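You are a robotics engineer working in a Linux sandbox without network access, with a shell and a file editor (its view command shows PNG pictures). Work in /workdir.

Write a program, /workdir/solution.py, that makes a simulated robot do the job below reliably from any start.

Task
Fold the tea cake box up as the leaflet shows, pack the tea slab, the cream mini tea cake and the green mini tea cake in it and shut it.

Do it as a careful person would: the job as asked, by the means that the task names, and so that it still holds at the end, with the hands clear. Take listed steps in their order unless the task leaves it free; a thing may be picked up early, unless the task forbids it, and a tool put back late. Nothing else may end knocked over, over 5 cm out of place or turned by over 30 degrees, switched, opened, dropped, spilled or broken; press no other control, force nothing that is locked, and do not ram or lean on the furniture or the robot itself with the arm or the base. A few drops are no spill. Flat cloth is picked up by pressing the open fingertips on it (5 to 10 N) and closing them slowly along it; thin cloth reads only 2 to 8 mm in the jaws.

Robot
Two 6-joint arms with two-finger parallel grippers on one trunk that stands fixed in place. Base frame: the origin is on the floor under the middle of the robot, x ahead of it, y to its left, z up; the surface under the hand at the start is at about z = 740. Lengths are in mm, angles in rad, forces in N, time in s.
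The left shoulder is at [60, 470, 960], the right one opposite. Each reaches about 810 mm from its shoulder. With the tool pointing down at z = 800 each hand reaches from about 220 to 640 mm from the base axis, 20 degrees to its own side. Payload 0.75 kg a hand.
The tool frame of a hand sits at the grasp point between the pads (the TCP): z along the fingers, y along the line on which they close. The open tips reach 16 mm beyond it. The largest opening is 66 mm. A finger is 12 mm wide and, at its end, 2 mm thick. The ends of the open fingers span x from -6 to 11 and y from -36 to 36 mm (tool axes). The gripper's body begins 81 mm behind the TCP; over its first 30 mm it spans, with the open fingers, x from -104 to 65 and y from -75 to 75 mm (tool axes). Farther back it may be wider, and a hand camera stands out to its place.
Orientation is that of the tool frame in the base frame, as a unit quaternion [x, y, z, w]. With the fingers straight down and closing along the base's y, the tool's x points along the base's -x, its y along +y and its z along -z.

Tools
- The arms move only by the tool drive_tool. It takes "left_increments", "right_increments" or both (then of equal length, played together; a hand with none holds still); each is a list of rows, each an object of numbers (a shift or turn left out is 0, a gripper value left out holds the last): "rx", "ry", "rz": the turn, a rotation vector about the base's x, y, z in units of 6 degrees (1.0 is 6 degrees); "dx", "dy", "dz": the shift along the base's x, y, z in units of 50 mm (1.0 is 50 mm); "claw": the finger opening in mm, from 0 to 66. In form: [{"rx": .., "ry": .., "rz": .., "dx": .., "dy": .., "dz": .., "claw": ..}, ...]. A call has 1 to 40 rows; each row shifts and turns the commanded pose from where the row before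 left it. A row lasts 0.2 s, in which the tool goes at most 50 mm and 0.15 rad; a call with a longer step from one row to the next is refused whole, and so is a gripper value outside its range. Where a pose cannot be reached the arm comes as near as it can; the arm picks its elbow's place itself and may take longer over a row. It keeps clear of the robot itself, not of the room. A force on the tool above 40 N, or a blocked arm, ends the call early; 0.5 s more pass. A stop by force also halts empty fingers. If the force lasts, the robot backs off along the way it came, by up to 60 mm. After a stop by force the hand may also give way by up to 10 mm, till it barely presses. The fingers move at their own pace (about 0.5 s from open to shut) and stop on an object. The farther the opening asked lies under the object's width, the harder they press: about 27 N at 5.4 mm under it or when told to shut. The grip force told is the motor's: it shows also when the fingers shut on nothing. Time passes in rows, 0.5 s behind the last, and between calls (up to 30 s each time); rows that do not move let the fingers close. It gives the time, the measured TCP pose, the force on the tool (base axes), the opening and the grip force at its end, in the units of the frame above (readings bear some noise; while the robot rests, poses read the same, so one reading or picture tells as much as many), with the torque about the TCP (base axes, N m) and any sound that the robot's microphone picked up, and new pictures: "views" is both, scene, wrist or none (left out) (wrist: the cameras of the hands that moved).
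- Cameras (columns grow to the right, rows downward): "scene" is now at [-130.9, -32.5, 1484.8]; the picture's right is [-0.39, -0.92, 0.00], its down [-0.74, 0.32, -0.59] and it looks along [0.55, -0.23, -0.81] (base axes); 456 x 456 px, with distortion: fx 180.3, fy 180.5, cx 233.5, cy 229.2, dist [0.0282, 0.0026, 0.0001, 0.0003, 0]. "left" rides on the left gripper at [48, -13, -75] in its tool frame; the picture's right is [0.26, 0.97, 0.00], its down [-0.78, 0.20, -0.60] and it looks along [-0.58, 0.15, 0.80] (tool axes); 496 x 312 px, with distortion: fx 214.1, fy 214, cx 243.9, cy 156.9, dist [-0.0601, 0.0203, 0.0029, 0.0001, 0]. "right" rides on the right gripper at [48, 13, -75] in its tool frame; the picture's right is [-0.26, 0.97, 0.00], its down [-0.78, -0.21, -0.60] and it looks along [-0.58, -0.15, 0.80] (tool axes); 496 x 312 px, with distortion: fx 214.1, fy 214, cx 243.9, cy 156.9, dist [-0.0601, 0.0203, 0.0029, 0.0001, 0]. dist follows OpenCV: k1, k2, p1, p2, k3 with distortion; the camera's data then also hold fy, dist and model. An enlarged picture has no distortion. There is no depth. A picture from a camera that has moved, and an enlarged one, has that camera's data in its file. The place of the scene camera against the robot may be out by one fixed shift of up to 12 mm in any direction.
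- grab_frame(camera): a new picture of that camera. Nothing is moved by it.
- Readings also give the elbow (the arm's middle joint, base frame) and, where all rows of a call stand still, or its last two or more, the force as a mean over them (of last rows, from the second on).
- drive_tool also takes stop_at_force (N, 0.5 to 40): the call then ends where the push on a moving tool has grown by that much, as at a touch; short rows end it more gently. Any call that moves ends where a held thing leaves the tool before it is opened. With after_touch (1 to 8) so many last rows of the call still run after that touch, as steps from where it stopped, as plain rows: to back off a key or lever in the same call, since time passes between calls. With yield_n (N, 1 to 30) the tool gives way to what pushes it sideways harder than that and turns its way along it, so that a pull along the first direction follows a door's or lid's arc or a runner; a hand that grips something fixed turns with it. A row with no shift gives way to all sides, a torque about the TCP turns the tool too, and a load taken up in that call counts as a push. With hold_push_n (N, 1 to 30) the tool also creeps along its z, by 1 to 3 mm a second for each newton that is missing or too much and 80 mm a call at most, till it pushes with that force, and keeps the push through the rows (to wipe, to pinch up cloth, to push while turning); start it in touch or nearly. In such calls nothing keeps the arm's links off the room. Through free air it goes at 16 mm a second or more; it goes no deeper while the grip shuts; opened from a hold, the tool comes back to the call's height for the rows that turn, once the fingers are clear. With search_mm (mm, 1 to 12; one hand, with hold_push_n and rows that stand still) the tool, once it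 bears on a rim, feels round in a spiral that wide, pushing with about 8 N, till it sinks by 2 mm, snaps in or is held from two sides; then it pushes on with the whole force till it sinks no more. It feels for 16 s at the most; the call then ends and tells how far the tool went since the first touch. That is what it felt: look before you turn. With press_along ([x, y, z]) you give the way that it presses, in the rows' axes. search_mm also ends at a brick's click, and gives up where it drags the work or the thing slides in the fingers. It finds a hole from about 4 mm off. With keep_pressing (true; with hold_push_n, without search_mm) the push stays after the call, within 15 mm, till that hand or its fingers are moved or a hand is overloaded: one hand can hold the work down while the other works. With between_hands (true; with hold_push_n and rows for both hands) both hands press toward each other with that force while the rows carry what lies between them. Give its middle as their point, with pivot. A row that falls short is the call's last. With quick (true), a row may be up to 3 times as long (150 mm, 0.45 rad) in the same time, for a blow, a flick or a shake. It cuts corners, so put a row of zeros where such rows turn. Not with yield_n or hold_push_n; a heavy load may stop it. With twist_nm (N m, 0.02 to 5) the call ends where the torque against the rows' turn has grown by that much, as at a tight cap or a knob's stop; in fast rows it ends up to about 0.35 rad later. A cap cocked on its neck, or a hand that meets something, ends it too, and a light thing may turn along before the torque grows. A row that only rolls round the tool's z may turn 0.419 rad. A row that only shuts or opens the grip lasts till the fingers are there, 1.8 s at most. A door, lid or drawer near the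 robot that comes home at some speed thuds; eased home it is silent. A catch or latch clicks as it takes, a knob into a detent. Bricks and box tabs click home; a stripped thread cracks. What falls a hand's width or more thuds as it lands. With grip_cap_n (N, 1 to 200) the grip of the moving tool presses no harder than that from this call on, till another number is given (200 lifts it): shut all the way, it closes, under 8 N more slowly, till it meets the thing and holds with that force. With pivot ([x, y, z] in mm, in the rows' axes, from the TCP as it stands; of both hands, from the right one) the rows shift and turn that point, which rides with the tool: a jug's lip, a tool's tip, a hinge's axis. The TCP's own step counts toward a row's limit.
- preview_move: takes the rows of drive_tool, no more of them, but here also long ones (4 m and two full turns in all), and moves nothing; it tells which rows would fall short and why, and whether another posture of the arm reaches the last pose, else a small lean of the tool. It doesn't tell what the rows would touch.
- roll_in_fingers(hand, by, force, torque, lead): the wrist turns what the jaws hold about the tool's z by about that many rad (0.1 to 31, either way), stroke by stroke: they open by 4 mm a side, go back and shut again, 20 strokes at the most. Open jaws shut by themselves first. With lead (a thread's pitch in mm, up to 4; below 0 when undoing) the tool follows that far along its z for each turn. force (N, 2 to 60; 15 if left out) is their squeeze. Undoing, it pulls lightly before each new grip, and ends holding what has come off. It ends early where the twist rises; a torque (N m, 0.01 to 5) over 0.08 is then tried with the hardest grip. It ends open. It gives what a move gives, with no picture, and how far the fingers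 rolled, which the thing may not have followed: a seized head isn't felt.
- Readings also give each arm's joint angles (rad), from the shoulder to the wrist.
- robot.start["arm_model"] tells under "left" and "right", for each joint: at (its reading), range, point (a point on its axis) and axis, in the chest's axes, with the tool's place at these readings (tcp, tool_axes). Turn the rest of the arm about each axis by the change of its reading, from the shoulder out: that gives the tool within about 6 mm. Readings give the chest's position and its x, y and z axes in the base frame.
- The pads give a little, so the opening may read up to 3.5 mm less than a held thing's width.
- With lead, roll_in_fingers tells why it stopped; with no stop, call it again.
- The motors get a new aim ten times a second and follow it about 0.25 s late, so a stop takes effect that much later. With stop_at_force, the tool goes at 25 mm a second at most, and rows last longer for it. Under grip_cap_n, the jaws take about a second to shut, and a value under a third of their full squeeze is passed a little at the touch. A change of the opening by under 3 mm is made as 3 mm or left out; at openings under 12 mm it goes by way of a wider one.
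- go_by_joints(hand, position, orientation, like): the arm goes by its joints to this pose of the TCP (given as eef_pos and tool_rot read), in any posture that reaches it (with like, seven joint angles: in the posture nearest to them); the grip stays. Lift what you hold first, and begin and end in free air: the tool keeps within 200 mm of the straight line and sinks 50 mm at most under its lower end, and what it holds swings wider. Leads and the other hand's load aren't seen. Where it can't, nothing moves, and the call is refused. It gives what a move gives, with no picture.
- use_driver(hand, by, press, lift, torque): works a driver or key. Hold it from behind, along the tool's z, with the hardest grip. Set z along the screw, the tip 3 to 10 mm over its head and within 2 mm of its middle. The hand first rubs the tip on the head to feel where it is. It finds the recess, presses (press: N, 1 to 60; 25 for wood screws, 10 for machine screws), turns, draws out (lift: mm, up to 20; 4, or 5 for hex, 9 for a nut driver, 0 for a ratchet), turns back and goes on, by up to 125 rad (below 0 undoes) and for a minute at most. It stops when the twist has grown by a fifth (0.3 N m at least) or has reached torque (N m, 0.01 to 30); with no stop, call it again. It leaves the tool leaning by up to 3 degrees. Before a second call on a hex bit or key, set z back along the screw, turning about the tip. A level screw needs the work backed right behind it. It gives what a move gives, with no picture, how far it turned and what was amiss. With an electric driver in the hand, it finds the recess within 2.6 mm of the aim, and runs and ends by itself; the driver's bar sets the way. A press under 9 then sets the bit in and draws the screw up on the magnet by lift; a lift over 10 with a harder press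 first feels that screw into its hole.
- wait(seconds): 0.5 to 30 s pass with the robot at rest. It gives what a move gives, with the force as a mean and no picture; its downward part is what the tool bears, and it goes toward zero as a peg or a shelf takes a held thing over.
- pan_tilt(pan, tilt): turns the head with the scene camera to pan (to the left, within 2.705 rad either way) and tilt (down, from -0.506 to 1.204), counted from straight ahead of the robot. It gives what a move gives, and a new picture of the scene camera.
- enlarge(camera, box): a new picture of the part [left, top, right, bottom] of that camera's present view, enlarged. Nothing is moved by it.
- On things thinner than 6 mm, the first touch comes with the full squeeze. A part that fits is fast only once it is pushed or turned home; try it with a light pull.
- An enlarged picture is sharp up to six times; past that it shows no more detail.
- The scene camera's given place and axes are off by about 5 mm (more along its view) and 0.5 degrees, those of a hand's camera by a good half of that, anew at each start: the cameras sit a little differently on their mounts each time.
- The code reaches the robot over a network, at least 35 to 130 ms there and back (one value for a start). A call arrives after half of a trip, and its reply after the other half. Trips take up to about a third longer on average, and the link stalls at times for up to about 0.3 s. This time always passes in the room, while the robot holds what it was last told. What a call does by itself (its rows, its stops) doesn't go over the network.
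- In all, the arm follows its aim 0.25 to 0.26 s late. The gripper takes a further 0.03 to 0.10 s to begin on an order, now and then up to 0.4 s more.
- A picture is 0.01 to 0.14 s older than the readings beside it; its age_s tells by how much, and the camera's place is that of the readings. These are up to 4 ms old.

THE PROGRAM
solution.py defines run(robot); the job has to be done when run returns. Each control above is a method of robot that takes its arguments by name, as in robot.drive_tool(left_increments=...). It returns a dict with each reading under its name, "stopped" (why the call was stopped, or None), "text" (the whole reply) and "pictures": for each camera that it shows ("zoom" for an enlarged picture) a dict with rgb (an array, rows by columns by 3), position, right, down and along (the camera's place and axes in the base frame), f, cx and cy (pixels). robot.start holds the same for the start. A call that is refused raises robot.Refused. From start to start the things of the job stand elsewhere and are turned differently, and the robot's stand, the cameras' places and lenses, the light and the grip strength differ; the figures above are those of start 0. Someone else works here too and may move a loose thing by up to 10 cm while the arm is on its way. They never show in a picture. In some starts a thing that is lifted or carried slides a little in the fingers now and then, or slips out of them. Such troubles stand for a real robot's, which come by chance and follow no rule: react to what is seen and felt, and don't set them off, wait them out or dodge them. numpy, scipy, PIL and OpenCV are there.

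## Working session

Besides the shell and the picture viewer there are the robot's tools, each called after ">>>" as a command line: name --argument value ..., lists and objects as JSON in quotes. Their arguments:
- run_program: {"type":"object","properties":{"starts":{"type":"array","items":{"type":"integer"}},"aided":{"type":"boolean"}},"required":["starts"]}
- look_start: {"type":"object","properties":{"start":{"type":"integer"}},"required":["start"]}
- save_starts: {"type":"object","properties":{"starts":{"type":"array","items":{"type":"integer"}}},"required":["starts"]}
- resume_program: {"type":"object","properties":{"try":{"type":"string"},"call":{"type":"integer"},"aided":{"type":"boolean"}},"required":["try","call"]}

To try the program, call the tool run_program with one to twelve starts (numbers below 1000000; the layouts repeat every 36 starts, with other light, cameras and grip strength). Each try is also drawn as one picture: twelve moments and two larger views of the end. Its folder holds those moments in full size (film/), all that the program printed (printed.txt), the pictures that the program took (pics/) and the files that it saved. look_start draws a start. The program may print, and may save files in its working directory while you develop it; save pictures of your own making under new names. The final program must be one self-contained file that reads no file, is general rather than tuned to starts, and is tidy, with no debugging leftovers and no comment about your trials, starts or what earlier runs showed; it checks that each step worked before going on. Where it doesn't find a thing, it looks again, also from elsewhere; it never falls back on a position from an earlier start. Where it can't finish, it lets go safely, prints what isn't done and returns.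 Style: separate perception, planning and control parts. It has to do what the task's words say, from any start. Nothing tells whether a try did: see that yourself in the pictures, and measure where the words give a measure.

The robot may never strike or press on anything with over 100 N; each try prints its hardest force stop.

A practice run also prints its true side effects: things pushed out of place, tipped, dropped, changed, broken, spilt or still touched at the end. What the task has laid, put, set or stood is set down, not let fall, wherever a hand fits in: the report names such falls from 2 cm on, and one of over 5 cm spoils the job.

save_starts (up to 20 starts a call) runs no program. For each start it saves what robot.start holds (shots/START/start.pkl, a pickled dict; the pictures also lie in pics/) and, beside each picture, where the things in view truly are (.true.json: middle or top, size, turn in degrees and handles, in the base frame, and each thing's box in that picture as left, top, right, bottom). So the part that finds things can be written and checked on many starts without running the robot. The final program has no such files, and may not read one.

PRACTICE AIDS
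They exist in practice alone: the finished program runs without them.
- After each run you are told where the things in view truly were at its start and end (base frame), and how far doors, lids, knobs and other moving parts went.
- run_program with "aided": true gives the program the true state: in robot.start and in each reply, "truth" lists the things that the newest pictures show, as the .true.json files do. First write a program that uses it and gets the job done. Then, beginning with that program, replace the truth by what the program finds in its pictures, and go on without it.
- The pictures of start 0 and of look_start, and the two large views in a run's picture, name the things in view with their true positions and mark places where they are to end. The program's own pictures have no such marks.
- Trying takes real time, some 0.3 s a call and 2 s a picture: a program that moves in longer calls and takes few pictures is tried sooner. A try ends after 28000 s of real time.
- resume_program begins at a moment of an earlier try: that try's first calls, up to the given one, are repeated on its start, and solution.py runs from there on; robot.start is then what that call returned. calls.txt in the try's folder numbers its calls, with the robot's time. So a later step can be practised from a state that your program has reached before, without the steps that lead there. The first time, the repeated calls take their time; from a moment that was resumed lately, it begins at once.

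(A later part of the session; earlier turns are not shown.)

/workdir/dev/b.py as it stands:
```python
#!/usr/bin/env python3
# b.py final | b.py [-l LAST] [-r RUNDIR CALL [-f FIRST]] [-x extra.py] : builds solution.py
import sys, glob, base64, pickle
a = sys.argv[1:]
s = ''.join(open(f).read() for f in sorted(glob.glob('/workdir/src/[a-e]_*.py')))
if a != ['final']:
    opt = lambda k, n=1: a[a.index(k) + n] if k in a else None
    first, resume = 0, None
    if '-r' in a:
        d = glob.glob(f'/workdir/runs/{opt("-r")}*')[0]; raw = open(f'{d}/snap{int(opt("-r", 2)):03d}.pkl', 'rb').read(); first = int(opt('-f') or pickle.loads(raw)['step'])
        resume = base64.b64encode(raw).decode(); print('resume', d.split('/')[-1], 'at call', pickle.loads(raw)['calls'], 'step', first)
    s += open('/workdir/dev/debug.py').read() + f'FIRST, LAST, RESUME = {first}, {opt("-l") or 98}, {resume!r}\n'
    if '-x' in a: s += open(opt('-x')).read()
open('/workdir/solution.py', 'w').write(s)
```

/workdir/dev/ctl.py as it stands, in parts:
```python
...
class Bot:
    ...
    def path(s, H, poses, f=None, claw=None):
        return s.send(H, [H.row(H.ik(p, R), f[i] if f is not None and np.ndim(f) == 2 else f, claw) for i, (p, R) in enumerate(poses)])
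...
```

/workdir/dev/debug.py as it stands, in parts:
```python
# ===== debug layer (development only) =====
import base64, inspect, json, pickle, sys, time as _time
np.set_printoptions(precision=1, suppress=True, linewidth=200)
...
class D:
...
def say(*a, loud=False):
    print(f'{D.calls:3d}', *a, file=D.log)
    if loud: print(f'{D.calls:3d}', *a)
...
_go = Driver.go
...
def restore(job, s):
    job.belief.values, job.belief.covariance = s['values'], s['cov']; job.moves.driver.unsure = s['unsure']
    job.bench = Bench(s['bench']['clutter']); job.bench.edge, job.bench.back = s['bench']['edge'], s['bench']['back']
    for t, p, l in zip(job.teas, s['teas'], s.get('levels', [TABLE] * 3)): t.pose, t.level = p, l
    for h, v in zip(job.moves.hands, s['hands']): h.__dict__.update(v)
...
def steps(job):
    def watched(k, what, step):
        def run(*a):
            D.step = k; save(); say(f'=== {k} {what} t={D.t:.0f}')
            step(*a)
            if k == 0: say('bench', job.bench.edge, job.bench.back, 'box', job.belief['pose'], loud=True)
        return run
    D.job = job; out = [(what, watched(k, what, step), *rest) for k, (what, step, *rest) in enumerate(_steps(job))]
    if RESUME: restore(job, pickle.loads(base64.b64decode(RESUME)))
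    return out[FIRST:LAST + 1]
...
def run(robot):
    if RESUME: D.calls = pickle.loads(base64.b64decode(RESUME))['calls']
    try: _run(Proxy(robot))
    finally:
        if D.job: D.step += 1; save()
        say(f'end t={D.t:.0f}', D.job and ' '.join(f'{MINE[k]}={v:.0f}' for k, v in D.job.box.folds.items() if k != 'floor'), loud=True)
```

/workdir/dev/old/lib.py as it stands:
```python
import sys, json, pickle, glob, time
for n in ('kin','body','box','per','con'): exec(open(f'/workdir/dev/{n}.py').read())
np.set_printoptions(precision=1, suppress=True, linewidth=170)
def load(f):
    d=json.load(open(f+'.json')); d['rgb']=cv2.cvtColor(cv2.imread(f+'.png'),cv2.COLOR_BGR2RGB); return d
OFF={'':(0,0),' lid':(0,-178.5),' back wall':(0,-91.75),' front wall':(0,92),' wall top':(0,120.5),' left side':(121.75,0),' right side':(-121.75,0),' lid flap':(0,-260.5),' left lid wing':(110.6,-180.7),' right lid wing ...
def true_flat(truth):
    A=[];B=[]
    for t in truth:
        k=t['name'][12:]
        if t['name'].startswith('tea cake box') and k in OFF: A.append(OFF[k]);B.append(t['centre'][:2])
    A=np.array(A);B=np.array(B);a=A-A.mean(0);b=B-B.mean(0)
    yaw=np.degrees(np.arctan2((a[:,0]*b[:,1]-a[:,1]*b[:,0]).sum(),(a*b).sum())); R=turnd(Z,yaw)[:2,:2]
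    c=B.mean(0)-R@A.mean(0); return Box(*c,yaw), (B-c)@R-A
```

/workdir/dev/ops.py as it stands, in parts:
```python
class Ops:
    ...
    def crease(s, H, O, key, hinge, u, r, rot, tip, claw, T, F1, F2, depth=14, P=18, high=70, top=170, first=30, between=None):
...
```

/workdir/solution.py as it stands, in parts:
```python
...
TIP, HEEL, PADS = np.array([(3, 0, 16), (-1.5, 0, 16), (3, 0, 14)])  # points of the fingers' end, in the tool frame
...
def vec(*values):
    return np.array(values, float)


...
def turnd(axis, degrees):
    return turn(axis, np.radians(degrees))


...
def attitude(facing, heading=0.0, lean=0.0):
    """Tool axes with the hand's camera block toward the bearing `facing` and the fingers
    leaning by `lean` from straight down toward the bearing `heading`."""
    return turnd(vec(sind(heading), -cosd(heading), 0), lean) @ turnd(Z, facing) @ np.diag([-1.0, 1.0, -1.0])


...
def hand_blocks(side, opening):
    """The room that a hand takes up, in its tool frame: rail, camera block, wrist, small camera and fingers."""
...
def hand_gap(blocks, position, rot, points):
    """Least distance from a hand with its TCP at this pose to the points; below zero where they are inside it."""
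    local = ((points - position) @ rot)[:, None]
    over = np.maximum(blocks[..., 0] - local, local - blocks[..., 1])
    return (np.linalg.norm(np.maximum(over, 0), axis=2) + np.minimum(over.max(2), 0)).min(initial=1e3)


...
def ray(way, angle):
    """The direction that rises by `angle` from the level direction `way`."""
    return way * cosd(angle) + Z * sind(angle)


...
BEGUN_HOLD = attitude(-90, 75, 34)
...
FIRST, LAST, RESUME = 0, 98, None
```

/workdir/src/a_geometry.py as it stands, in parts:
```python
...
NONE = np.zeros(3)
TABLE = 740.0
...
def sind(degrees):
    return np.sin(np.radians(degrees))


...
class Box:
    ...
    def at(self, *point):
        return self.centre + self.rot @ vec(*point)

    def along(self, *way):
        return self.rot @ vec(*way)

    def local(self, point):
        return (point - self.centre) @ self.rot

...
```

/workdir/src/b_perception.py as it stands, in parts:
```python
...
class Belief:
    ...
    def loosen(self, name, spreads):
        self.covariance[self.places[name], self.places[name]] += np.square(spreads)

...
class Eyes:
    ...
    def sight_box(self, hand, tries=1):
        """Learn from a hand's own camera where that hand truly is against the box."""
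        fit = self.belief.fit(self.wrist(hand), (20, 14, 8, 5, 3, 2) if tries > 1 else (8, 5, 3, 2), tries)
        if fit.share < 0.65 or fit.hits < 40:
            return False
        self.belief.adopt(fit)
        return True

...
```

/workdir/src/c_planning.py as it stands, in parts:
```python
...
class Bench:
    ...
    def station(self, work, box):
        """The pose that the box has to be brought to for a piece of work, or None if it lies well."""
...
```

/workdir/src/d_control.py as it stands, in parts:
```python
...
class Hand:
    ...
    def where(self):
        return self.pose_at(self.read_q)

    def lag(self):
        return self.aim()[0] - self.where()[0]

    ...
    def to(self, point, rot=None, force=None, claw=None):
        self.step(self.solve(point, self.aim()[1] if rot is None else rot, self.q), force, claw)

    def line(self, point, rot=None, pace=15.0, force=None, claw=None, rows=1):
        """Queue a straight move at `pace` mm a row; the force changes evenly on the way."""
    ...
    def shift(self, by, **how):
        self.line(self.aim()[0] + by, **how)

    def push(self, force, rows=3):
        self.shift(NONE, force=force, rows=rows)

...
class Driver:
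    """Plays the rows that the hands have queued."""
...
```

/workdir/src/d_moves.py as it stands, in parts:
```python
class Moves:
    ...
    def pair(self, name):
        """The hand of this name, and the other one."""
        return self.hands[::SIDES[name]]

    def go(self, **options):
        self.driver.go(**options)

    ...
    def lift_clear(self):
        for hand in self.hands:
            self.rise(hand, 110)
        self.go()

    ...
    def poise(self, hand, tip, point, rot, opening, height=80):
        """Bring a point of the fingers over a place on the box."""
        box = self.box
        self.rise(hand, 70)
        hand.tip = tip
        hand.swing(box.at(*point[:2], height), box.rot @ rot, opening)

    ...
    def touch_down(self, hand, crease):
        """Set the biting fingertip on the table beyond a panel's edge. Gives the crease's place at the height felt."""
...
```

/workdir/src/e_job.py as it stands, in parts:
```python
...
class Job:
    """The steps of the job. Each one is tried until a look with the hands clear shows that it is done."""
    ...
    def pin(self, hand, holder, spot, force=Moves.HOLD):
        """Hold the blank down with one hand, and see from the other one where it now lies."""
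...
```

```bash
cd /workdir; awk '/=== 7/,/=== 10/' runs/053_start1/log.txt | cut -c1-200 | head -60; echo; awk '/=== 7/,/=== 8/' runs/053_start5/log.txt | cut -c1-200 | head -24
```

```text
202 === 7 bend the inner wall up t=477
205   green cake scene 0.76/26 [ 518.  -306.7    2.7  739.9] shift [-1.1  0.2  0.3 -0.1] true [ 518. -306.  750.] -140.0
206 confirm L[-1,51,82] e[-1,1,2] F[-5,4,1] o0 R[1,-226,78] e[1,2,-2] F[-3,-3,2] o0 
207   t<confirm 1.01/364 [402.2  55.2   0.6] err [ 0.2 -0.8  0.6] 
208 station L[-2,51,2] e[-2,1,-1] F[-2,2,11] o0 R[-1,-226,2] e[-1,2,0] F[-2,-4,19] o0 
209 drag L[-20,44,2] e[-5,2,-1] F[1,0,5] o0 R[-18,-234,2] e[-1,2,0] F[2,0,6] o0 box=[388, 49, 0] 
211   t<look 1.00/423 [387.9  48.2   0.3] err [-0.1 -0.8  0.3] 
212 confirm L[42,176,81] e[0,-4,1] F[-4,2,2] o35 R[1,88,94] e[-5,7,4] F[-6,-9,0] o0 
213   t<confirm 1.00/303 [388.   48.2   0.3] err [-0.  -0.8  0.3] 
214 pin R[0,87,3] e[-6,6,1] F[-1,0,17] o0 
215   s<pin 0.97/91 [387.5  47.3   0.3] err [ 0.5 -1.7  0.3] 
216 touch_down L[40,178,-1] e[-2,-2,2] F[-1,1,12] o35 
217 bite L[41,173,-1] e[-1,1,0] F[0,11,12] o37 R[1,88,3] e[-6,6,0] F[1,-4,23] o0 
218 pry L[44,160,32] e[2,-3,3] F[-4,16,3] o38 top=16 inn=21 
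219 bite L[41,171,-1] e[-1,-2,0] F[1,5,3] o36 R[2,87,3] e[-5,5,0] F[-1,-4,21] o0 top=1 inn=5 
220 push_over L[44,124,41] e[2,-1,3] F[-2,6,3] o36 R[2,87,3] e[-5,5,0] F[1,-2,24] o0 top=59 inn=23 
221 push_over L[42,184,94] e[0,0,0] F[0,0,-3] o35 R[2,87,3] e[-5,5,0] F[3,4,21] o0 top=29 inn=9 
226   t<look 1.01/428 [387.   46.4  -0.9] err [ 0.  -0.6  0.1] fw=1(0) inn=35(9) box=[387, 47, -1] 
226 === 8 crease the inner wall t=536
227 confirm L[-1,179,80] e[-1,-1,0] F[-4,2,2] o35 R[-4,-36,79] e[-4,4,-1] F[-5,-5,1] o0 
228   t<confirm 0.99/317 [387.1  46.3  -1. ] err [ 0.1 -0.7  0. ] 
229 pin R[-3,-35,3] e[-3,5,0] F[-4,-4,22] o0 
230   s<pin 0.98/59 [387.6  46.1  -1.1] err [ 0.6 -0.9 -0.1] 
231 touch_down L[-2,179,-1] e[-2,-1,2] F[1,1,15] o35 top=5 inn=3 
232 bite L[-2,162,0] e[-2,-10,1] F[2,1,0] o35 R[-3,-35,3] e[-3,5,0] F[-3,-7,25] o0 top=18 inn=6 
233 push_over L[0,84,4] e[0,5,-2] F[-5,9,22] o36 R[-3,-34,3] e[-2,6,0] F[0,0,21] o0 Nfe=110 top=155 inn=25 
234 push_over L[-4,158,93] e[-4,1,-1] F[5,-4,-2] o35 R[-3,-34,3] e[-3,6,0] F[-1,0,22] o0 NS=79 FS=67 Nfe=109 inn=23 
239   t<look 0.61/256 [386.4  46.6  -0.8] err [-0.6 -1.4  0.2] fw=2(-0) inn=75(23) FS=66 
239 === 9 roll the front wall over the ears t=570
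240 confirm L[34,123,110] e[-1,0,0] F[-5,3,0] o66 R[-41,-42,79] e[-1,3,-1] F[-4,-4,2] o0 
241   t<confirm FAIL 0.54/182 [386.6  46.5  -0.9] err [-0.4 -1.5  0.1] 
242   s<confirm FAIL 0.25/19 [386.4  46.7  -0.8] err [-0.6 -1.3  0.2] 
242 TROUBLE the box has moved
247   t<look 0.62/263 [386.3  46.6  -0.8] err [-0.7 -1.4  0.2] fw=3(-0) 
248 confirm L[34,122,112] e[-1,-1,2] F[-4,4,1] o66 R[-42,-42,79] e[-2,3,-1] F[-4,-6,1] o0 
249   t<confirm FAIL 0.55/188 [386.4  46.5  -0.8] err [-0.6 -1.5  0.2] 
250   s<confirm FAIL 0.26/21 [386.3  46.7  -0.8] err [-0.7 -1.3  0.2] 
250 TROUBLE the box has moved
255   t<look 0.63/266 [386.3  46.6  -0.8] err [-0.7 -1.4  0.2] fw=3(-0) 
256 confirm L[33,120,110] e[-2,-3,0] F[-4,3,1] o66 R[-42,-43,78] e[-2,2,-2] F[-3,-5,1] o0 
257   t<confirm FAIL 0.56/192 [386.3  46.5  -0.8] err [-0.7 -1.5  0.2] 
258   s<confirm FAIL 0.41/39 [386.1  46.9  -0.7] err [-0.9 -1.1  0.3] 
258 TROUBLE the box has moved
263   t<look 0.64/267 [386.1  46.6  -0.8] err [-0.9 -1.4  0.2] fw=3(-0) 
264 confirm L[35,120,112] e[0,-3,2] F[-4,3,1] o66 R[-42,-43,79] e[-2,2,-1] F[-4,-5,1] o0 
265   t<confirm FAIL 0.57/196 [386.2  46.6  -0.8] err [-0.8 -1.4  0.2] 
266   s<confirm FAIL 0.42/39 [386.   46.9  -0.7] err [-1.  -1.1  0.3] 
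266 TROUBLE the box has moved
271   t<look 0.64/269 [386.3  46.6  -0.8] err [-0.7 -1.4  0.2] fw=3(-0) 
272 confirm L[33,119,108] e[-2,-4,-2] F[-5,5,0] o66 R[-43,-43,78] e[-3,2,-2] F[-3,-5,2] o0 
273   t<confirm FAIL 0.59/204 [386.3  46.5  -0.8] err [-0.7 -1.5  0.2] 
274   s<confirm FAIL 0.39/37 [386.2  46.8  -0.7] err [-0.8 -1.2  0.3] 
274 TROUBLE the box has moved
279   t<look 0.65/271 [386.3  46.6  -0.8] err [-0.7 -1.4  0.2] fw=3(-0) 
279 TROUBLE the box has moved
280 end t=644 fw=3 top=9 inn=75 bw=0 lid=0 flap=0 FS=81 Ffe=77 Fbe=94 Fw=0 NS=81 Nfe=82 Nbe=96 Nw=0

173 === 7 bend the inner wall up t=433
174 confirm L[42,179,81] e[0,-1,1] F[-5,3,2] o35 R[3,84,94] e[-3,3,4] F[-6,-10,1] o0 
175   t<confirm 1.00/367 [381.2  54.5   0.6] err [ 1.2 -1.5 -0.4] 
176 pin R[3,84,4] e[-3,3,2] F[7,9,17] o0 
177   s<pin 0.98/48 [381.2  54.3   0.7] err [ 1.2 -1.7 -0.3] 
178 touch_down L[41,180,0] e[-1,0,3] F[-1,3,12] o35 
179 bite L[40,173,0] e[-2,1,0] F[-2,12,12] o36 R[3,83,4] e[-3,2,1] F[2,-3,20] o0 
180 pry L[29,128,36] e[-13,-35,6] F[-1,1,-3] o35 
180 TROUBLE the fingertip slipped off the edge
185   t<look 1.00/461 [380.6  54.8  -0.6] err [ 1.6 -2.2 -0.6] fw=0(0) inn=-0(0) box=[379, 57, 0] 
186 confirm L[41,178,81] e[-1,-2,1] F[-4,2,2] o35 R[4,83,92] e[-2,2,2] F[-6,-10,0] o0 
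187   t<confirm 1.00/369 [380.6  54.8  -0.7] err [ 1.6 -2.2 -0.7] 
188 pin R[4,85,5] e[-2,4,2] F[4,5,17] o0 
189   s<pin 0.98/48 [380.6  54.6  -0.6] err [ 1.6 -1.4 -0.6] 
190 touch_down L[40,180,0] e[-2,0,3] F[-1,2,13] o35 
191 bite L[40,172,0] e[-2,0,0] F[-2,12,12] o36 R[4,84,4] e[-2,3,2] F[3,-2,19] o0 
192 pry L[29,129,37] e[-13,-34,6] F[0,0,-4] o34 box=[378, 55, -1] 
192 TROUBLE the fingertip slipped off the edge
197   t<look 1.00/454 [379.4  53.4  -1.6] err [ 1.4 -1.6 -0.6] fw=0(0) inn=0(0) 
198 confirm L[41,180,81] e[-1,0,1] F[-4,3,1] o36 R[1,83,93] e[-5,2,3] F[-6,-10,1] o0 
199   t<confirm 1.00/362 [379.5  53.5  -1.6] err [ 1.5 -1.5 -0.6] 
200 pin R[2,84,4] e[-4,3,2] F[3,6,19] o0 
201   s<pin 0.98/48 [379.4  52.8  -1.6] err [ 1.4 -2.2 -0.6] 
202 touch_down L[41,180,0] e[-1,0,3] F[0,1,12] o35 
```

```bash
cd /workdir; cat dev/ops.py | sed -n 1,110p
```

```text
class Ops:
    def __init__(s, robot, holder=None):
        s.d = Driver(robot); s.L, s.R = s.d.hands; s.g = Dbg(s.d); s.g.head()
        if RESUME:
            for H in s.d.hands:
                for k, v in RESUME[H.name].items(): setattr(H, k, np.array(v))
                H.commanded = H.sent
        else: s.d.zero()
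    def W(s, *p): return s.g.c + s.g.Rb @ vec(*p)
    def park(s, H, up=70):
        H.shift(vec(0, 30 * H.kin.side, up), pace=25, force=(0, 0, 0)); H.swing(vec(380, 240 * H.kin.side, 930), attitude(90 * H.kin.side, -90 * H.kin.side, 10))
    def hold(s, H, x, y, lean=28, F=18, high=70, claw=66, rot=None):
        H.tip = vec(-2.5, 0, 16)
        H.swing(s.W(x, y, high), s.g.Rb @ (attitude(90 * H.kin.side, -90 * H.kin.side, lean) if rot is None else rot), claw=claw); H.line(s.W(x, y, 15))
        H.line(s.W(x, y, 3), pace=4); H.shift(0 * Z, force=-F * Z, rows=3); s.g.rep(H, 'hold')
    def lift(s, H, up=25):
        H.shift(0 * X, force=(0, 0, 0), rows=2); H.shift(up * Z); s.park(H); s.g.rep(H, 'up')
    def drag(s, H, v):
        H.shift(0 * Z, force=-7 * Z, rows=2); H.shift(v, force=-7 * Z + 3 * unit(v), pace=5); H.shift(0 * Z, force=-7 * Z, rows=2); s.g.rep(H, 'drag')
    def crease(s, H, O, key, hinge, u, r, rot, tip, claw, T, F1, F2, depth=14, P=18, high=70, top=170, first=30, between=None):
        g, d = s.g, s.d
        H.tip = tip; rot = g.Rb @ rot; u = g.Rb @ u
        ray = lambda a: u * cosd(a) + Z * sind(a)
        h = s.W(*hinge, 0)
        H.swing(h + u * (r + 8) + high * Z, rot, claw=claw); H.line(h + u * (r + 8) + 12 * Z)
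        H.line(h + u * (r + 8) - 3 * Z, pace=3); H.shift(0 * Z, force=-4 * Z, rows=2); g.rep(H, 'down')
        h[2] = H.where()[0][2]
        def press(F):
            H.line(h + u * (r + 8), force=-2 * Z)
            H.line(h + u * (r - 1), force=-3 * u - 1.5 * Z, rows=4)
            H.line(h + u * r, force=-F * u, rows=3); O.shift(0 * Z, force=-P * Z + .5 * F * u, rows=3); g.rep(H, f'in {F}')
            return h + u * ((H.where()[0] - h) @ u - r)
        def polar(h):
            v = H.where()[0] - h
            return np.hypot(v @ u, v[2]), np.degrees(np.arctan2(v[2], v @ u))
        for attempt in range(3):
            F = F1 + 2 * attempt
            k = press(F)
            for a in [2, 5, 8, 11, 14, 17, 21, 25, *range(30, first + 1, 5)]: H.to(k + r * ray(a), force=-F * ray(.8 * a) + T * np.interp(a, [0, 10, 30], [0, .62, .95]) * ray(a + 90))
            g.rep(H, 'arc'); print('   polar', np.array(polar(k)))
            O.shift(0 * Z, force=-P * Z, rows=2)
            H.line(k + (r + 3) * ray(first - 8), force=(0, 0, 0), rows=2); H.line(k + (r + 10) * ray(first / 2), rows=2); H.line(h + (r + 8) * u, pace=3); g.rep(H, 'off')
            if g.ang.get(key, 9) + (key == 'inn') * g.ang['top'] > 3: break
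        if between: between()
        h = press(F2)
        for A in ([2, 5, 9, 14, 20, 26, 33, 40], [48, 56, 64, 74, 84, 94], list(np.linspace(105, top, 6).round())):
            for a in A:
                rr = r - np.interp(a, [30, 70], [0, depth]); Fr = np.interp(a, [25, 60], [F2, 0]); Ft = T * np.interp(a, [0, 15, 30, 90], [0, .6, .9, .6])
                f = -Fr * ray(a) + Ft * ray(a + 90)
                H.to(h + rr * ray(a) + 4 * Z * np.clip((a - 90) / 90, 0, 1), force=f); O.shift(0 * Z, force=-P * Z - .5 * (f @ u) * u)
            g.rep(H, f'push{a}')
        if top > 160: H.line(h - u * (r - depth) + 4 * Z, force=-15 * Z, rows=4); g.rep(H, 'flat')
        for a in range(top, 59, -15): H.to(h + (r - depth) * ray(a) + 4 * Z, force=(0, 0, 0))
        H.shift(12 * u + 60 * Z); g.rep(H, 'done')
    def ear(s, H, sx, sy, lean, r=47, nudge=False):
        g = s.g; Rb, c = g.Rb, g.c; H.tip = vec(2.5, 31.5 * sx * -sy, 16)
        rot = Rb @ attitude(90 * sy, -90 * sy, lean)
        assert (rot @ H.tip) @ Rb[:, 0] * sx > 0
        def at(a, up=0):
            z = np.interp(a, [45, 90], [17, 28])
            hinge = vec(sx * np.interp(a, [45, 90, 130], [98, 99, 95]), sy * 63, z + up)
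            return c + Rb @ (hinge + r * vec(-sx * sind(a), sy * cosd(a), 0))
        H.swing(at(-80, 70), rot, claw=66); H.line(at(-80)); g.rep(H, 'ear in')
        for A in (range(-65, 51, 12), range(60, 91, 10), range(100, 141, 10), (150, 160)):
            for a in A: H.to(at(a), force=1.5 * Rb @ vec(-sx * cosd(a), -sy * sind(a), 0) * (a > 0))
            g.rep(H, f'ear{a}')
        for a in (145, 130, 115): H.to(at(a), force=(0, 0, 0))
        H.shift(45 * Z)
        if nudge:
            p = lambda x, z: c + Rb @ vec(sx * x, sy * 15, z)
            H.line(p(125, 72)); H.line(p(125, 32)); H.line(p(96, 32), pace=6, force=-sx * Rb[:, 0]); g.rep(H, 'nudged'); H.line(p(115, 36), force=(0, 0, 0)); H.shift(40 * Z)
        g.rep(H, 'ear off')
    def ear2(s, H, sx, sy, lean, r=42):
        g = s.g; Rb, c = g.Rb, g.c; H.tip = vec(2.5, 0, 16)
        rot = Rb @ attitude(90 * sy, -90 * sy, lean)
        def go(a, outer, up=0, how=H.to, **k):
            inner = 96.5 - r * sind(a) + 1.4 * cosd(a); y = 63 + r * cosd(a) + np.interp(a, [110, 160], [6, 0])
            outer = min(outer, inner + 63)
            how(c + Rb @ vec(sx * (inner + outer) / 2, sy * y, 26 + up), rot, claw=min(66, outer - inner + 3), **k)
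        go(55, 130, 50, H.swing); go(55, 130, how=H.line); g.rep(H, 'ear2 in')
        for A in ((65, 80, 95, 110), (120, 130, 140, 150, 160)):
            for a in A: go(a, np.interp(a, [90, 130, 160], [116, 108, 101]))
            g.rep(H, f'ear{a}')
        H.line(c + Rb @ vec(sx * 94, sy * (63 - r), 26), claw=0, rows=6); s.d.go(grip_cap_n=10); g.rep(H, f'pinch {H.opening}')
        for a in (160, 145, 130, 115, 100, 85, 75): go(a, 118)
        H.shift(45 * Z); g.rep(H, 'ear2 off')
    def jaws(s, H, outer, inner, force=None, rows=1):
        outer, inner = np.array(outer, float), np.array(inner, float); v = outer - inner
        H.tip = vec(2.5, 0, 16); claw = min(66, np.hypot(*v) + 3)
        H.line(s.W(0, *(outer + inner) / 2), s.g.Rb @ attitude(0, -90, np.degrees(np.arctan2(-v[1], v[0]))), force=force, claw=claw, rows=rows)
    def double(s):
        d, L, R, g, W = s.d, s.L, s.R, s.g, s.W
        s.hold(R, 5, 82, rot=attitude(-90, 75, 34), claw=0, high=110)
        def between():
            R.shift(0 * X, force=(0, 0, 0), rows=2); R.shift(vec(0, -10, 20)); s.hold(R, 0, -12, high=25, claw=20)
        s.crease(L, R, 'inn', (0, 121), Y, 51, attitude(0, -90, 20), vec(2.5, 12.5, 16), 28, 6, 11, 5, first=40, between=between)
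        L.tip = vec(2.5, 0, 16); att = lambda lean: g.Rb @ attitude(0, -90, lean)
        L.line(W(0, 123, 70), att(4), claw=45); L.line(W(0, 123, 32), att(0)); L.shift(0 * X, claw=0, rows=4); g.rep(L, 'grip')
        for phi in range(5, 46, 5): L.to(W(0, 66.5 + 57 * cosd(phi) - 2, 31.4 + 57 * sind(phi)), force=5 * Z)
        g.rep(L, 'lifted')
        L.line(W(0, 114, 54), force=(0, 0, 0)); L.shift(0 * X, claw=66, rows=3); g.rep(L, 'let go')
        R.shift(0 * X, force=(0, 0, 0), rows=2); R.shift(12 * Z); s.hold(R, 0, -50, high=15, claw=20)
    def roll(s):
        d, L, R, g, W = s.d, s.L, s.R, s.g, s.W
        at = lambda phi, r: vec(66.5 + r * cosd(phi) + 1.4 * sind(phi), 1.4 + r * sind(phi))
        reach = lambda lean: 63 * vec(-cosd(lean), sind(lean))
        for O, lean in ((vec(142, 40), 10), (vec(135, 6), 30), (at(8, 50), 30)): s.jaws(L, O, O + reach(lean))
        for A in ((20, 30, 40, 50, 60, 70), (80, 89)):
            for phi in A:
                O = at(phi, np.interp(phi, [10, 50], [50, 44])); s.jaws(L, O, O + reach(np.interp(phi, [50, 90], [30, 48])), force=3 * (Z * cosd(phi) - g.Rb[:, 1] * sind(phi)))
```

```bash
cd /workdir; grep -n "inn" dev/e2[4-9].py dev/e30.py | cut -c1-330; for s in 5 8; do grep -E "^[0-9]+ (pry|push_over|bite) .*(inn|top)=" runs/053_start$s/log.txt | cut -c1-170 | head -8; done
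```

```text
228 pry L[43,159,36] e[1,-5,6] F[-4,17,4] o37 top=16 inn=25 
229 bite L[40,170,0] e[-2,-3,0] F[1,4,0] o36 R[3,82,4] e[-3,1,1] F[0,-2,21] o0 top=1 inn=7 
230 push_over L[44,124,42] e[2,-1,3] F[-5,9,2] o36 R[3,82,4] e[-3,0,1] F[0,-2,22] o0 top=51 inn=31 
231 push_over L[41,183,97] e[-1,-1,2] F[0,1,-4] o35 R[3,82,4] e[-3,0,2] F[-2,-3,20] o0 top=24 inn=14 
251 bite L[-2,162,2] e[-2,-10,2] F[0,2,0] o35 R[0,-40,4] e[1,1,1] F[-2,-6,21] o0 top=15 inn=10 
252 push_over L[2,84,6] e[2,4,-1] F[-3,8,22] o36 R[0,-40,4] e[1,1,1] F[0,-2,20] o0 Nfe=109 top=154 inn=26 
253 push_over L[0,157,96] e[0,-1,1] F[4,-3,-1] o35 R[0,-40,4] e[1,1,1] F[-2,-5,21] o0 NS=79 Nfe=108 FS=73 inn=25 
199 pry L[44,159,33] e[2,-4,4] F[-5,16,3] o38 top=16 inn=22 box=[358, 48, -1] 
200 bite L[40,169,0] e[-2,-3,0] F[2,4,4] o36 R[5,83,4] e[-1,1,1] F[2,0,20] o0 top=1 inn=5 
201 push_over L[43,123,41] e[1,-1,3] F[-4,7,0] o36 R[5,83,4] e[-2,1,1] F[2,0,21] o0 top=56 inn=26 
202 push_over L[42,184,96] e[0,1,2] F[-1,0,-3] o35 R[5,83,4] e[-2,1,1] F[-2,-4,21] o0 top=27 inn=11 
213 bite L[-2,163,2] e[-2,-9,2] F[2,0,0] o35 R[-4,-38,3] e[-3,3,1] F[-4,-8,22] o0 top=16 inn=8 
214 push_over L[1,82,5] e[1,3,-1] F[0,6,19] o35 R[-3,-37,3] e[-3,4,0] F[-3,-4,20] o0 top=154 inn=25 Nfe=110 
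215 push_over L[-1,158,96] e[-1,1,1] F[4,-5,-2] o35 R[-3,-37,3] e[-3,4,1] F[-1,-4,22] o0 FS=69 NS=78 inn=23 Nfe=108 
```

```bash
cd /workdir; grep -l "push170" runs/0[234]*/printed.txt | head -30; grep -h -B14 -A3 "push170" $(grep -l "push170.*inn" runs/0[234]*/printed.txt | tail -1) | grep -A20 -E "top|inn" | cut -c1-200 | head -30
```

```text
runs/022_start5/printed.txt
runs/024_start5/printed.txt
runs/025_start5/printed.txt
runs/035_start5/printed.txt
runs/036_start5/printed.txt
arc l [ -1.1 151.4  40.3] e [-1.1 -5.6  6.7] F [-7 16  9] inn=38.4 top=14.2
   polar [51.8 49.8]
off l [ -0.7 179.2   0.8] e [-0.7 -0.8  0. ] F [ 1 -1  5] inn=13.4 top=0.0
hold r [  0.1 -14.1   3.3] e [ 0.2 -1.1  0.3] F [-4 -4 21] box=(369, 52, 7.0, 0)
in 5 l [ -3.4 166.    1.1] e [-3.2 -5.1  0.3] F [2 0 0] inn=16.0
push40 l [ -2.5 143.8  35.1] e [-1.2 -6.6  3.8] F [-1  5 -5] inn=37.0 top=8.2 fw=9.1 box=(370, 53, 7.0, 0)
push94 l [  0.7 116.1  36.6] e [ 1.9  4.6 -1.3] F [-5 12  2] inn=76.2 top=15.9 fw=12.7
push170.0 l [ 0.4 81.1  9.8] e [ 1.6  3.4 -0.9] F [-5  7  7] inn=154.7 top=19.3 fw=-0.0
flat l [ 0.5 80.   5.6] e [1.8 2.9 0.9] F [-5  9 22] top=25.5
done l [ -2.2 142.   99.5] e [-1.   0.3  1.2] F [-1  0 -3] inn=85.3 top=9.8
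grip l [ -0.1 125.1  31.5] e [-0.1  2.1 -0.5] F [-5  8  4] inn=83.7 top=7.6
```

```bash
cd /workdir; sed -n '172,174p' runs/053_start5/calls.txt | cut -c1-150; grep "=== 7" runs/053_start*/log.txt; ls runs/053_start8/snap1[89]*; awk '/=== 7/,/=== 8/' runs/053_start5/log.txt | grep -E "touch_down|bite|pry|pin R" | cut -c1-150 | tail -11; cat runs/052_start1/log.txt | cut -c1-170 | head -40; ls dev/x* 2>/dev/null
```

```text
172 433.2 s drive_tool
173 433.3 s enlarge
174 443.9 s drive_tool
runs/053_start1/log.txt:202 === 7 bend the inner wall up t=477
runs/053_start5/log.txt:173 === 7 bend the inner wall up t=433
runs/053_start8/log.txt:183 === 7 bend the inner wall up t=456
runs/053_start8/snap183.pkl
runs/053_start8/snap192.pkl
203 bite L[39,172,0] e[-3,0,0] F[-4,13,8] o37 R[2,84,4] e[-4,3,2] F[-1,-7,20] o0 
204 pry L[30,128,36] e[-12,-34,5] F[-1,3,-5] o35 box=[376, 53, -3] 
212 pin R[2,84,4] e[-4,3,2] F[1,3,18] o0 
214 touch_down L[41,179,0] e[-1,-1,3] F[-1,2,13] o35 
215 bite L[40,172,0] e[-2,0,0] F[0,11,8] o37 R[3,83,4] e[-3,2,1] F[2,-2,22] o0 
216 pry L[30,127,36] e[-12,-35,5] F[0,2,-4] o35 box=[375, 53, -4] 
224 pin R[2,83,4] e[-4,2,2] F[3,6,18] o0 
226 touch_down L[41,179,0] e[-1,-1,3] F[-2,3,14] o35 
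227 bite L[41,173,0] e[-1,1,0] F[-3,13,11] o36 R[2,83,4] e[-4,2,1] F[2,-1,21] o0 
228 pry L[43,159,36] e[1,-5,6] F[-4,17,4] o37 top=16 inn=25 
229 bite L[40,170,0] e[-2,-3,0] F[1,4,0] o36 R[3,82,4] e[-3,1,1] F[0,-2,21] o0 top=1 inn=7 
141 === 2 fold the near side wall t=298
142 confirm L[-3,18,82] e[-3,-2,2] F[-5,4,2] o0 R[-154,-32,85] e[1,3,5] F[-2,-5,1] o66 Ffe=-13 FS=76 Fbe=-13 box=[424, 51, 1] 
143   t<confirm 0.84/267 [425.4  50.9   1.3] err [ 1.4 -0.1  0.3] 
144 pin L[-5,19,2] e[-5,-1,-1] F[-4,3,22] o0 
145   s<pin 0.98/116 [425.9  51.3   1.2] err [1.9 0.3 0.2] 
146 touch_down R[-157,-34,1] e[-2,1,3] F[0,-3,8] o66 
147 bite L[-5,19,2] e[-4,0,-1] F[4,3,17] o0 R[-146,-34,1] e[1,1,1] F[-11,-2,2] o66 
148     [-144.7  -34.6    1.8] aim [-145.7  -35.     2.4] NS 0.0 edge z 0.0 lean 9.7 F [-12.9, -3.7, -4.1] [426.  52.   2.]
149     [-144.2  -34.6    3.6] aim [-145.5  -35.     5.1] NS 2.3 edge z 2.0 lean 9.7 F [-12.6, -2.8, -5.4] [426.  52.   2.]
150     [-143.7  -34.5    6.8] aim [-145.2  -35.     7.7] NS 6.0 edge z 5.3 lean 9.7 F [-12.5, -4.3, -6.0] [426.  52.   2.]
151     [-142.7  -33.9    9.2] aim [-144.8  -35.    10.3] NS 8.7 edge z 7.6 lean 9.6 F [-13.4, -4.3, -5.3] [427.  53.   2.]
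152     [-141.5  -33.5   12.4] aim [-144.2  -35.    12.9] NS 12.2 edge z 10.7 lean 9.8 F [-13.2, -4.2, -5.6] [427.  53.   2.]
153     [-102.8  -41.    27.7] aim [-143.5  -35.    15.4] NS 0.1 edge z 0.1 lean 11.6 F [1.7, 0.2, -3.3] [427.  53.   2.]
154     [-92.7 -45.4  32.3] aim [-142.3  -35.    18.8] NS 0.1 edge z 0.1 lean 11.8 F [-0.5, 1.4, -3.4] [427.  53.   2.]
155     [-92.8 -44.7  33.3] aim [-141.  -35.   22.] NS 0.1 edge z 0.1 lean 11.7 F [-0.3, 0.2, -4.0] [427.  53.   2.]
156     [-91.1 -44.8  37.7] aim [-138.9  -35.    25.9] NS 0.1 edge z 0.1 lean 11.8 F [-1.0, 0.2, -3.1] [427.  53.   2.]
156 TROUBLE the fingertip slipped off the edge
161   t<look 1.00/402 [428.1  52.    2. ] err [ 1.1  0.  -0. ] NS=0(0) Nfe=-1(0) Nbe=-0(0) box=[427, 52, 2] 
162 confirm L[-1,19,82] e[-1,-1,2] F[-4,4,2] o0 R[-154,-33,82] e[1,2,2] F[-2,-5,1] o66 
163   t<confirm 0.87/273 [428.2  52.    2. ] err [1.2 0.  0. ] 
164 pin L[-2,19,2] e[-2,-1,-1] F[-4,5,21] o0 
165   s<pin 0.99/110 [428.9  52.4   1.9] err [ 1.9  0.4 -0.1] 
166 touch_down R[-156,-33,1] e[-1,2,3] F[-3,-5,8] o66 
167 bite L[-2,20,2] e[-1,0,-1] F[5,3,17] o0 R[-145,-35,1] e[2,0,0] F[-14,-3,4] o66 
168     [-144.8  -34.9    1.1] aim [-145.2  -35.     2.7] NS 0.2 edge z 0.2 lean 9.5 F [-13.8, -2.7, -4.1] [429.  54.   2.]
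169     [-143.3  -34.4    3.1] aim [-145.1  -35.     5.3] NS 2.5 edge z 2.2 lean 9.7 F [-13.7, -1.6, -5.9] [430.  54.   2.]
170     [-143.1  -34.3    5.9] aim [-144.8  -35.     7.9] NS 5.5 edge z 4.8 lean 9.7 F [-14.4, -4.5, -6.0] [430.  54.   2.]
171     [-142.9  -34.1    8.1] aim [-144.3  -35.    10.5] NS 8.4 edge z 7.4 lean 9.5 F [-16.0, -5.9, -5.7] [430.  55.   2.]
172     [-142.2  -34.2   11.3] aim [-143.8  -35.    13.1] NS 12.0 edge z 10.5 lean 9.6 F [-14.8, -4.1, -5.3] [430.  55.   2.]
173     [-141.7  -34.1   13.6] aim [-143.   -35.    15.7] NS 14.7 edge z 12.8 lean 9.6 F [-15.4, -4.8, -6.1] [430.  55.   2.]
174     [-140.5  -34.2   17.5] aim [-141.9  -35.    19. ] NS 19.5 edge z 16.9 lean 9.6 F [-16.0, -6.2, -3.7] [430.  55.   2.]
175     [-137.8  -34.    23.1] aim [-140.5  -35.    22.3] NS 26.6 edge z 22.6 lean 9.7 F [-18.0, -7.3, -1.0] [430.  55.   2.]
176     [-132.7  -33.5   31.4] aim [-138.5  -35.    26.2] NS 37.8 edge z 31.0 lean 10.0 F [-17.9, -11.4, 4.0] [430.  55.   2.]
177 pry L[0,21,2] e[1,2,-1] F[0,4,24] o0 R[-156,-37,3] e[-1,-2,2] F[0,-1,3] o66 NS=27 box=[430, 55, 2] 
178 bite L[0,21,2] e[0,2,-1] F[2,3,21] o0 R[-132,-38,5] e[15,-3,4] F[-1,1,0] o66 NS=30 
179 push_over L[0,21,2] e[1,2,-1] F[2,4,19] o0 R[-55,-30,16] e[-3,5,11] F[-7,-7,24] o66 Nfe=-71 NS=160 Nbe=-68 
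180 push_over L[0,21,2] e[1,2,-1] F[-1,2,22] o0 R[-118,-36,100] e[-1,-1,1] F[1,1,-4] o66 Nfe=-35 NS=82 Nbe=-32 
185   t<look 0.99/396 [431.1  54.6   2.3] err [ 1.1 -0.4  0.3] NS=80(82) Nfe=-33(-35) Nbe=-32(-32) 
185 end t=374 fw=0 top=0 inn=0 bw=0 lid=0 flap=0 FS=78 Ffe=-12 Fbe=-13 Fw=0 NS=80 Nfe=-33 Nbe=-32 Nw=0
```

```bash
cd /workdir; python3 - <<'EOF'
import sys; sys.path.insert(0,'dev'); from sub import sub
open('dev/b.py','w').write('''#!/usr/bin/env python3
# b.py final | b.py [-l LAST] [-r RUNDIR:CALL[,RUNDIR:CALL...] [-f FIRST]] [-x extra.py] : builds solution.py
import sys, glob, base64, pickle, zlib
a = sys.argv[1:]
s = ''.join(open(f).read() for f in sorted(glob.glob('/workdir/src/[a-e]_*.py')))
if a != ['final']:
    opt = lambda k, n=1: a[a.index(k) + n] if k in a else None
    resumes = {}
    for item in (opt('-r') or '').split(','):
        if not item: continue
        run, call = item.split(':'); d = glob.glob(f'/workdir/runs/{run}*')[0]; raw = open(f'{d}/snap{int(call):03d}.pkl', 'rb').read()
        first = int(opt('-f') or pickle.loads(raw)['step'])
        t = [float(l.split()[1]) for l in open(d + '/calls.txt') if l.split()[0] == str(int(call))][0]
        resumes[t] = first, base64.b64encode(zlib.compress(raw)).decode(); print('resume', d.split('/')[-1], 'at call', pickle.loads(raw)['calls'], 'step', first, 't', t)
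    s += open('/workdir/dev/debug.py').read() + f'FIRST, LAST, RESUME, RESUMES = 0, {opt("-l") or 98}, None, {resumes!r}\\n'
    if '-x' in a: s += open(opt('-x')).read()
open('/workdir/solution.py', 'w').write(s)
''')
sub('dev/debug.py',("restore(job, pickle.loads(base64.b64decode(RESUME)))","restore(job, RESUME)"),
("    if RESUME: D.calls = pickle.loads(base64.b64decode(RESUME))['calls']\n","""    global FIRST, RESUME
    if RESUMES:
        FIRST, raw = RESUMES[min(RESUMES, key=lambda t: abs(t - robot.start['time']))]; RESUME = pickle.loads(zlib.decompress(base64.b64decode(raw))); D.calls = RESUME['calls']
"""),("import base64,","import zlib, base64,"))
EOF
cat > /tmp/c.py <<'EOF'
import sys; sys.path.insert(0,'/workdir/dev')
from lib import *
def points(blocks):
    return [np.stack(np.meshgrid(*[np.linspace(a, b, 2 + int((b - a) / 8)) for a, b in blk]), -1).reshape(-1, 3) for blk in blocks]
def gap(x,o,lean,ang,hold=(6,81),H=BEGUN_HOLD,tilt=0):
    rot=turnd(-X,lean)@turnd(Y,tilt)@attitude(0); tip=TIP+np.sign(rot[1,1])*o/2*Y
    p=vec(x,121,0)+51*ray(Y,ang)-rot@tip; pr=vec(*hold,2.8)-H@HEEL
    g=[hand_gap(hand_blocks(1,o),p,rot,P@H.T+pr) for P in points(hand_blocks(-1,0))]
    k=np.argmin(g); P=points(hand_blocks(-1,0))[k]@H.T+pr
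    return f'{g[k]:.0f}(R{k},L{np.argmin([hand_gap(b[None],p,rot,P) for b in hand_blocks(1,o)])})'
for x in (42,60,75):
  for o,lean in ((35,9.5),(50,6),(66,4)):
    print(x,o,lean,[gap(x,o,lean,a) for a in (0,20,40,55)], 'tilt',[gap(x,o,lean,a,tilt=15) for a in (0,20,40,55)])
EOF
python3 /tmp/c.py
```

```text
42 35 9.5 ['8(R3,L0)', '9(R3,L0)', '10(R3,L0)', '12(R3,L11)'] tilt ['26(R3,L0)', '27(R3,L0)', '30(R3,L0)', '23(R3,L11)']
42 50 6 ['-0(R3,L0)', '0(R3,L0)', '3(R3,L0)', '5(R3,L11)'] tilt ['24(R3,L0)', '25(R0,L0)', '21(R10,L9)', '17(R10,L7)']
42 66 4 ['-1(R3,L0)', '0(R3,L0)', '3(R3,L0)', '4(R0,L11)'] tilt ['11(R10,L11)', '14(R0,L0)', '11(R10,L9)', '5(R0,L11)']
60 35 9.5 ['19(R3,L0)', '20(R3,L0)', '23(R3,L0)', '25(R3,L0)'] tilt ['41(R0,L0)', '41(R0,L0)', '42(R0,L0)', '39(R3,L11)']
60 50 6 ['17(R3,L0)', '18(R3,L0)', '21(R3,L0)', '23(R3,L0)'] tilt ['27(R0,L0)', '27(R0,L0)', '29(R0,L0)', '24(R0,L11)']
60 66 4 ['14(R0,L0)', '16(R0,L0)', '16(R0,L11)', '5(R0,L11)'] tilt ['16(R0,L0)', '17(R0,L0)', '16(R0,L11)', '6(R0,L11)']
75 35 9.5 ['34(R3,L0)', '34(R3,L0)', '37(R3,L0)', '38(R0,L0)'] tilt ['42(R0,L0)', '44(R0,L0)', '45(R0,L0)', '42(R0,L0)']
75 50 6 ['26(R0,L0)', '27(R0,L0)', '28(R0,L0)', '24(R0,L11)'] tilt ['28(R0,L0)', '30(R0,L0)', '32(R0,L0)', '24(R0,L11)']
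75 66 4 ['15(R0,L0)', '16(R0,L0)', '16(R0,L11)', '6(R0,L11)'] tilt ['18(R0,L0)', '20(R0,L0)', '18(R0,L11)', '7(R0,L11)']
```

```bash
cd /workdir; cat > dev/x1.py <<'EOF'
def fold(self, crease):
    m = self.moves; hand, holder = m.pair('left'); self.station('inner wall')
    m.poise(hand, crease.tip, crease.start, crease.rot, crease.opening)
    m.poise(holder, HEEL, crease.held_at, BEGUN_HOLD, 0, height=90)
    self.pin(hand, holder, crease.held_at)
    for lean, o, tilt, bite, x in [(9.5, 35, 0, 11, 42), (9.5, 35, 0, 7, 42), (9.5, 35, 0, 11, 50), (9.5, 35, 0, 11, 30 + 50), (6.5, 40, 0, 11, 50), (6.5, 40, 0, 7, 50), (13, 35, 0, 11, 42), (13, 35, 0, 7, 42), (20, 30, 0, 11, 42),
                                   (9.5, 35, 12, 11, 25), (9.5, 35, 12, 7, 25), (9.5, 35, 12, 5, 25), (6, 45, 12, 7, 42), (6, 45, 12, 5, 42), (13, 35, 12, 7, 25)]:
        c = copy.copy(crease); c.rot = turnd(-X, lean) @ turnd(Y, tilt) @ attitude(0); c.opening, c.bite = o, bite
        c.hinge = vec(x, 121, 0); c.start = c.hinge + 59 * Y; hand.tip = (HEEL if tilt else TIP) + o / 2 * Y
        box = self.box; hand.line(box.at(*c.start[:2], 25), box.rot @ c.rot, claw=o); hand.shift(NONE, rows=2); _go(m.driver)
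        self.belief.loosen('pose', (1.5, 1.5, .7)); self.eyes.sight_box(hand)
        Driver.go = _go
        hinge = m.touch_down(hand, c); z0 = hinge[2]
        way, length = self.box.along(*c.way), c.length
        m.bite(hand, holder, c, hinge, c.bite, seat=6); y = self.box.local(hand.where()[0]); out = f'down {z0 - TABLE:.1f} bite {y}'
        hinge = hinge + np.clip((hand.where()[0] - hinge) @ way - length, -4, 4) * way
        hand.push(-c.bite * way - 2 * Z, rows=1)
        for A in ((0, 2, 5), (8, 11), (14, 17)):
            for angle in A:
                lift = c.lift * np.interp(angle, [0, 10, 30], [0, 0.62, 0.95])
                hand.to(hinge + length * ray(way, angle), force=lift * ray(way, angle + 90) - c.bite * ray(way, 0.85 * angle))
            m.go(); a = D.ang; ez = 57 * sind(a['fw']) + 6 * sind(a['top'] + a['fw']) + 50 * sind(a['inn'] + a['top'] + a['fw'])
            out += f" | {a['fw']:.0f}/{a['top']:.0f}/{a['inn']:.0f} dz {hand.where()[0][2] - TABLE - ez:.1f}"
            if hand.lag() @ way > 12: out += ' SLIP'; break
        say('X', lean, o, tilt, bite, x, out, D.box, loud=True)
        holder.push(-18 * Z, rows=2); hand.line(hinge + (length + 4) * ray(way, 16), force=NONE, rows=2); hand.line(hinge + (length + 12) * ray(way, 12), rows=2); m.go()
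    m.lift_clear()
Job.fold = fold
EOF
python3 dev/b.py -r 053_start5:173,053_start1:202,053_start8:183 -l 7 -x dev/x1.py
```

```text
resume 053_start5 at call 173 step 7 t 433.3
resume 053_start1 at call 202 step 7 t 476.8
resume 053_start8 at call 183 step 7 t 456.2
```

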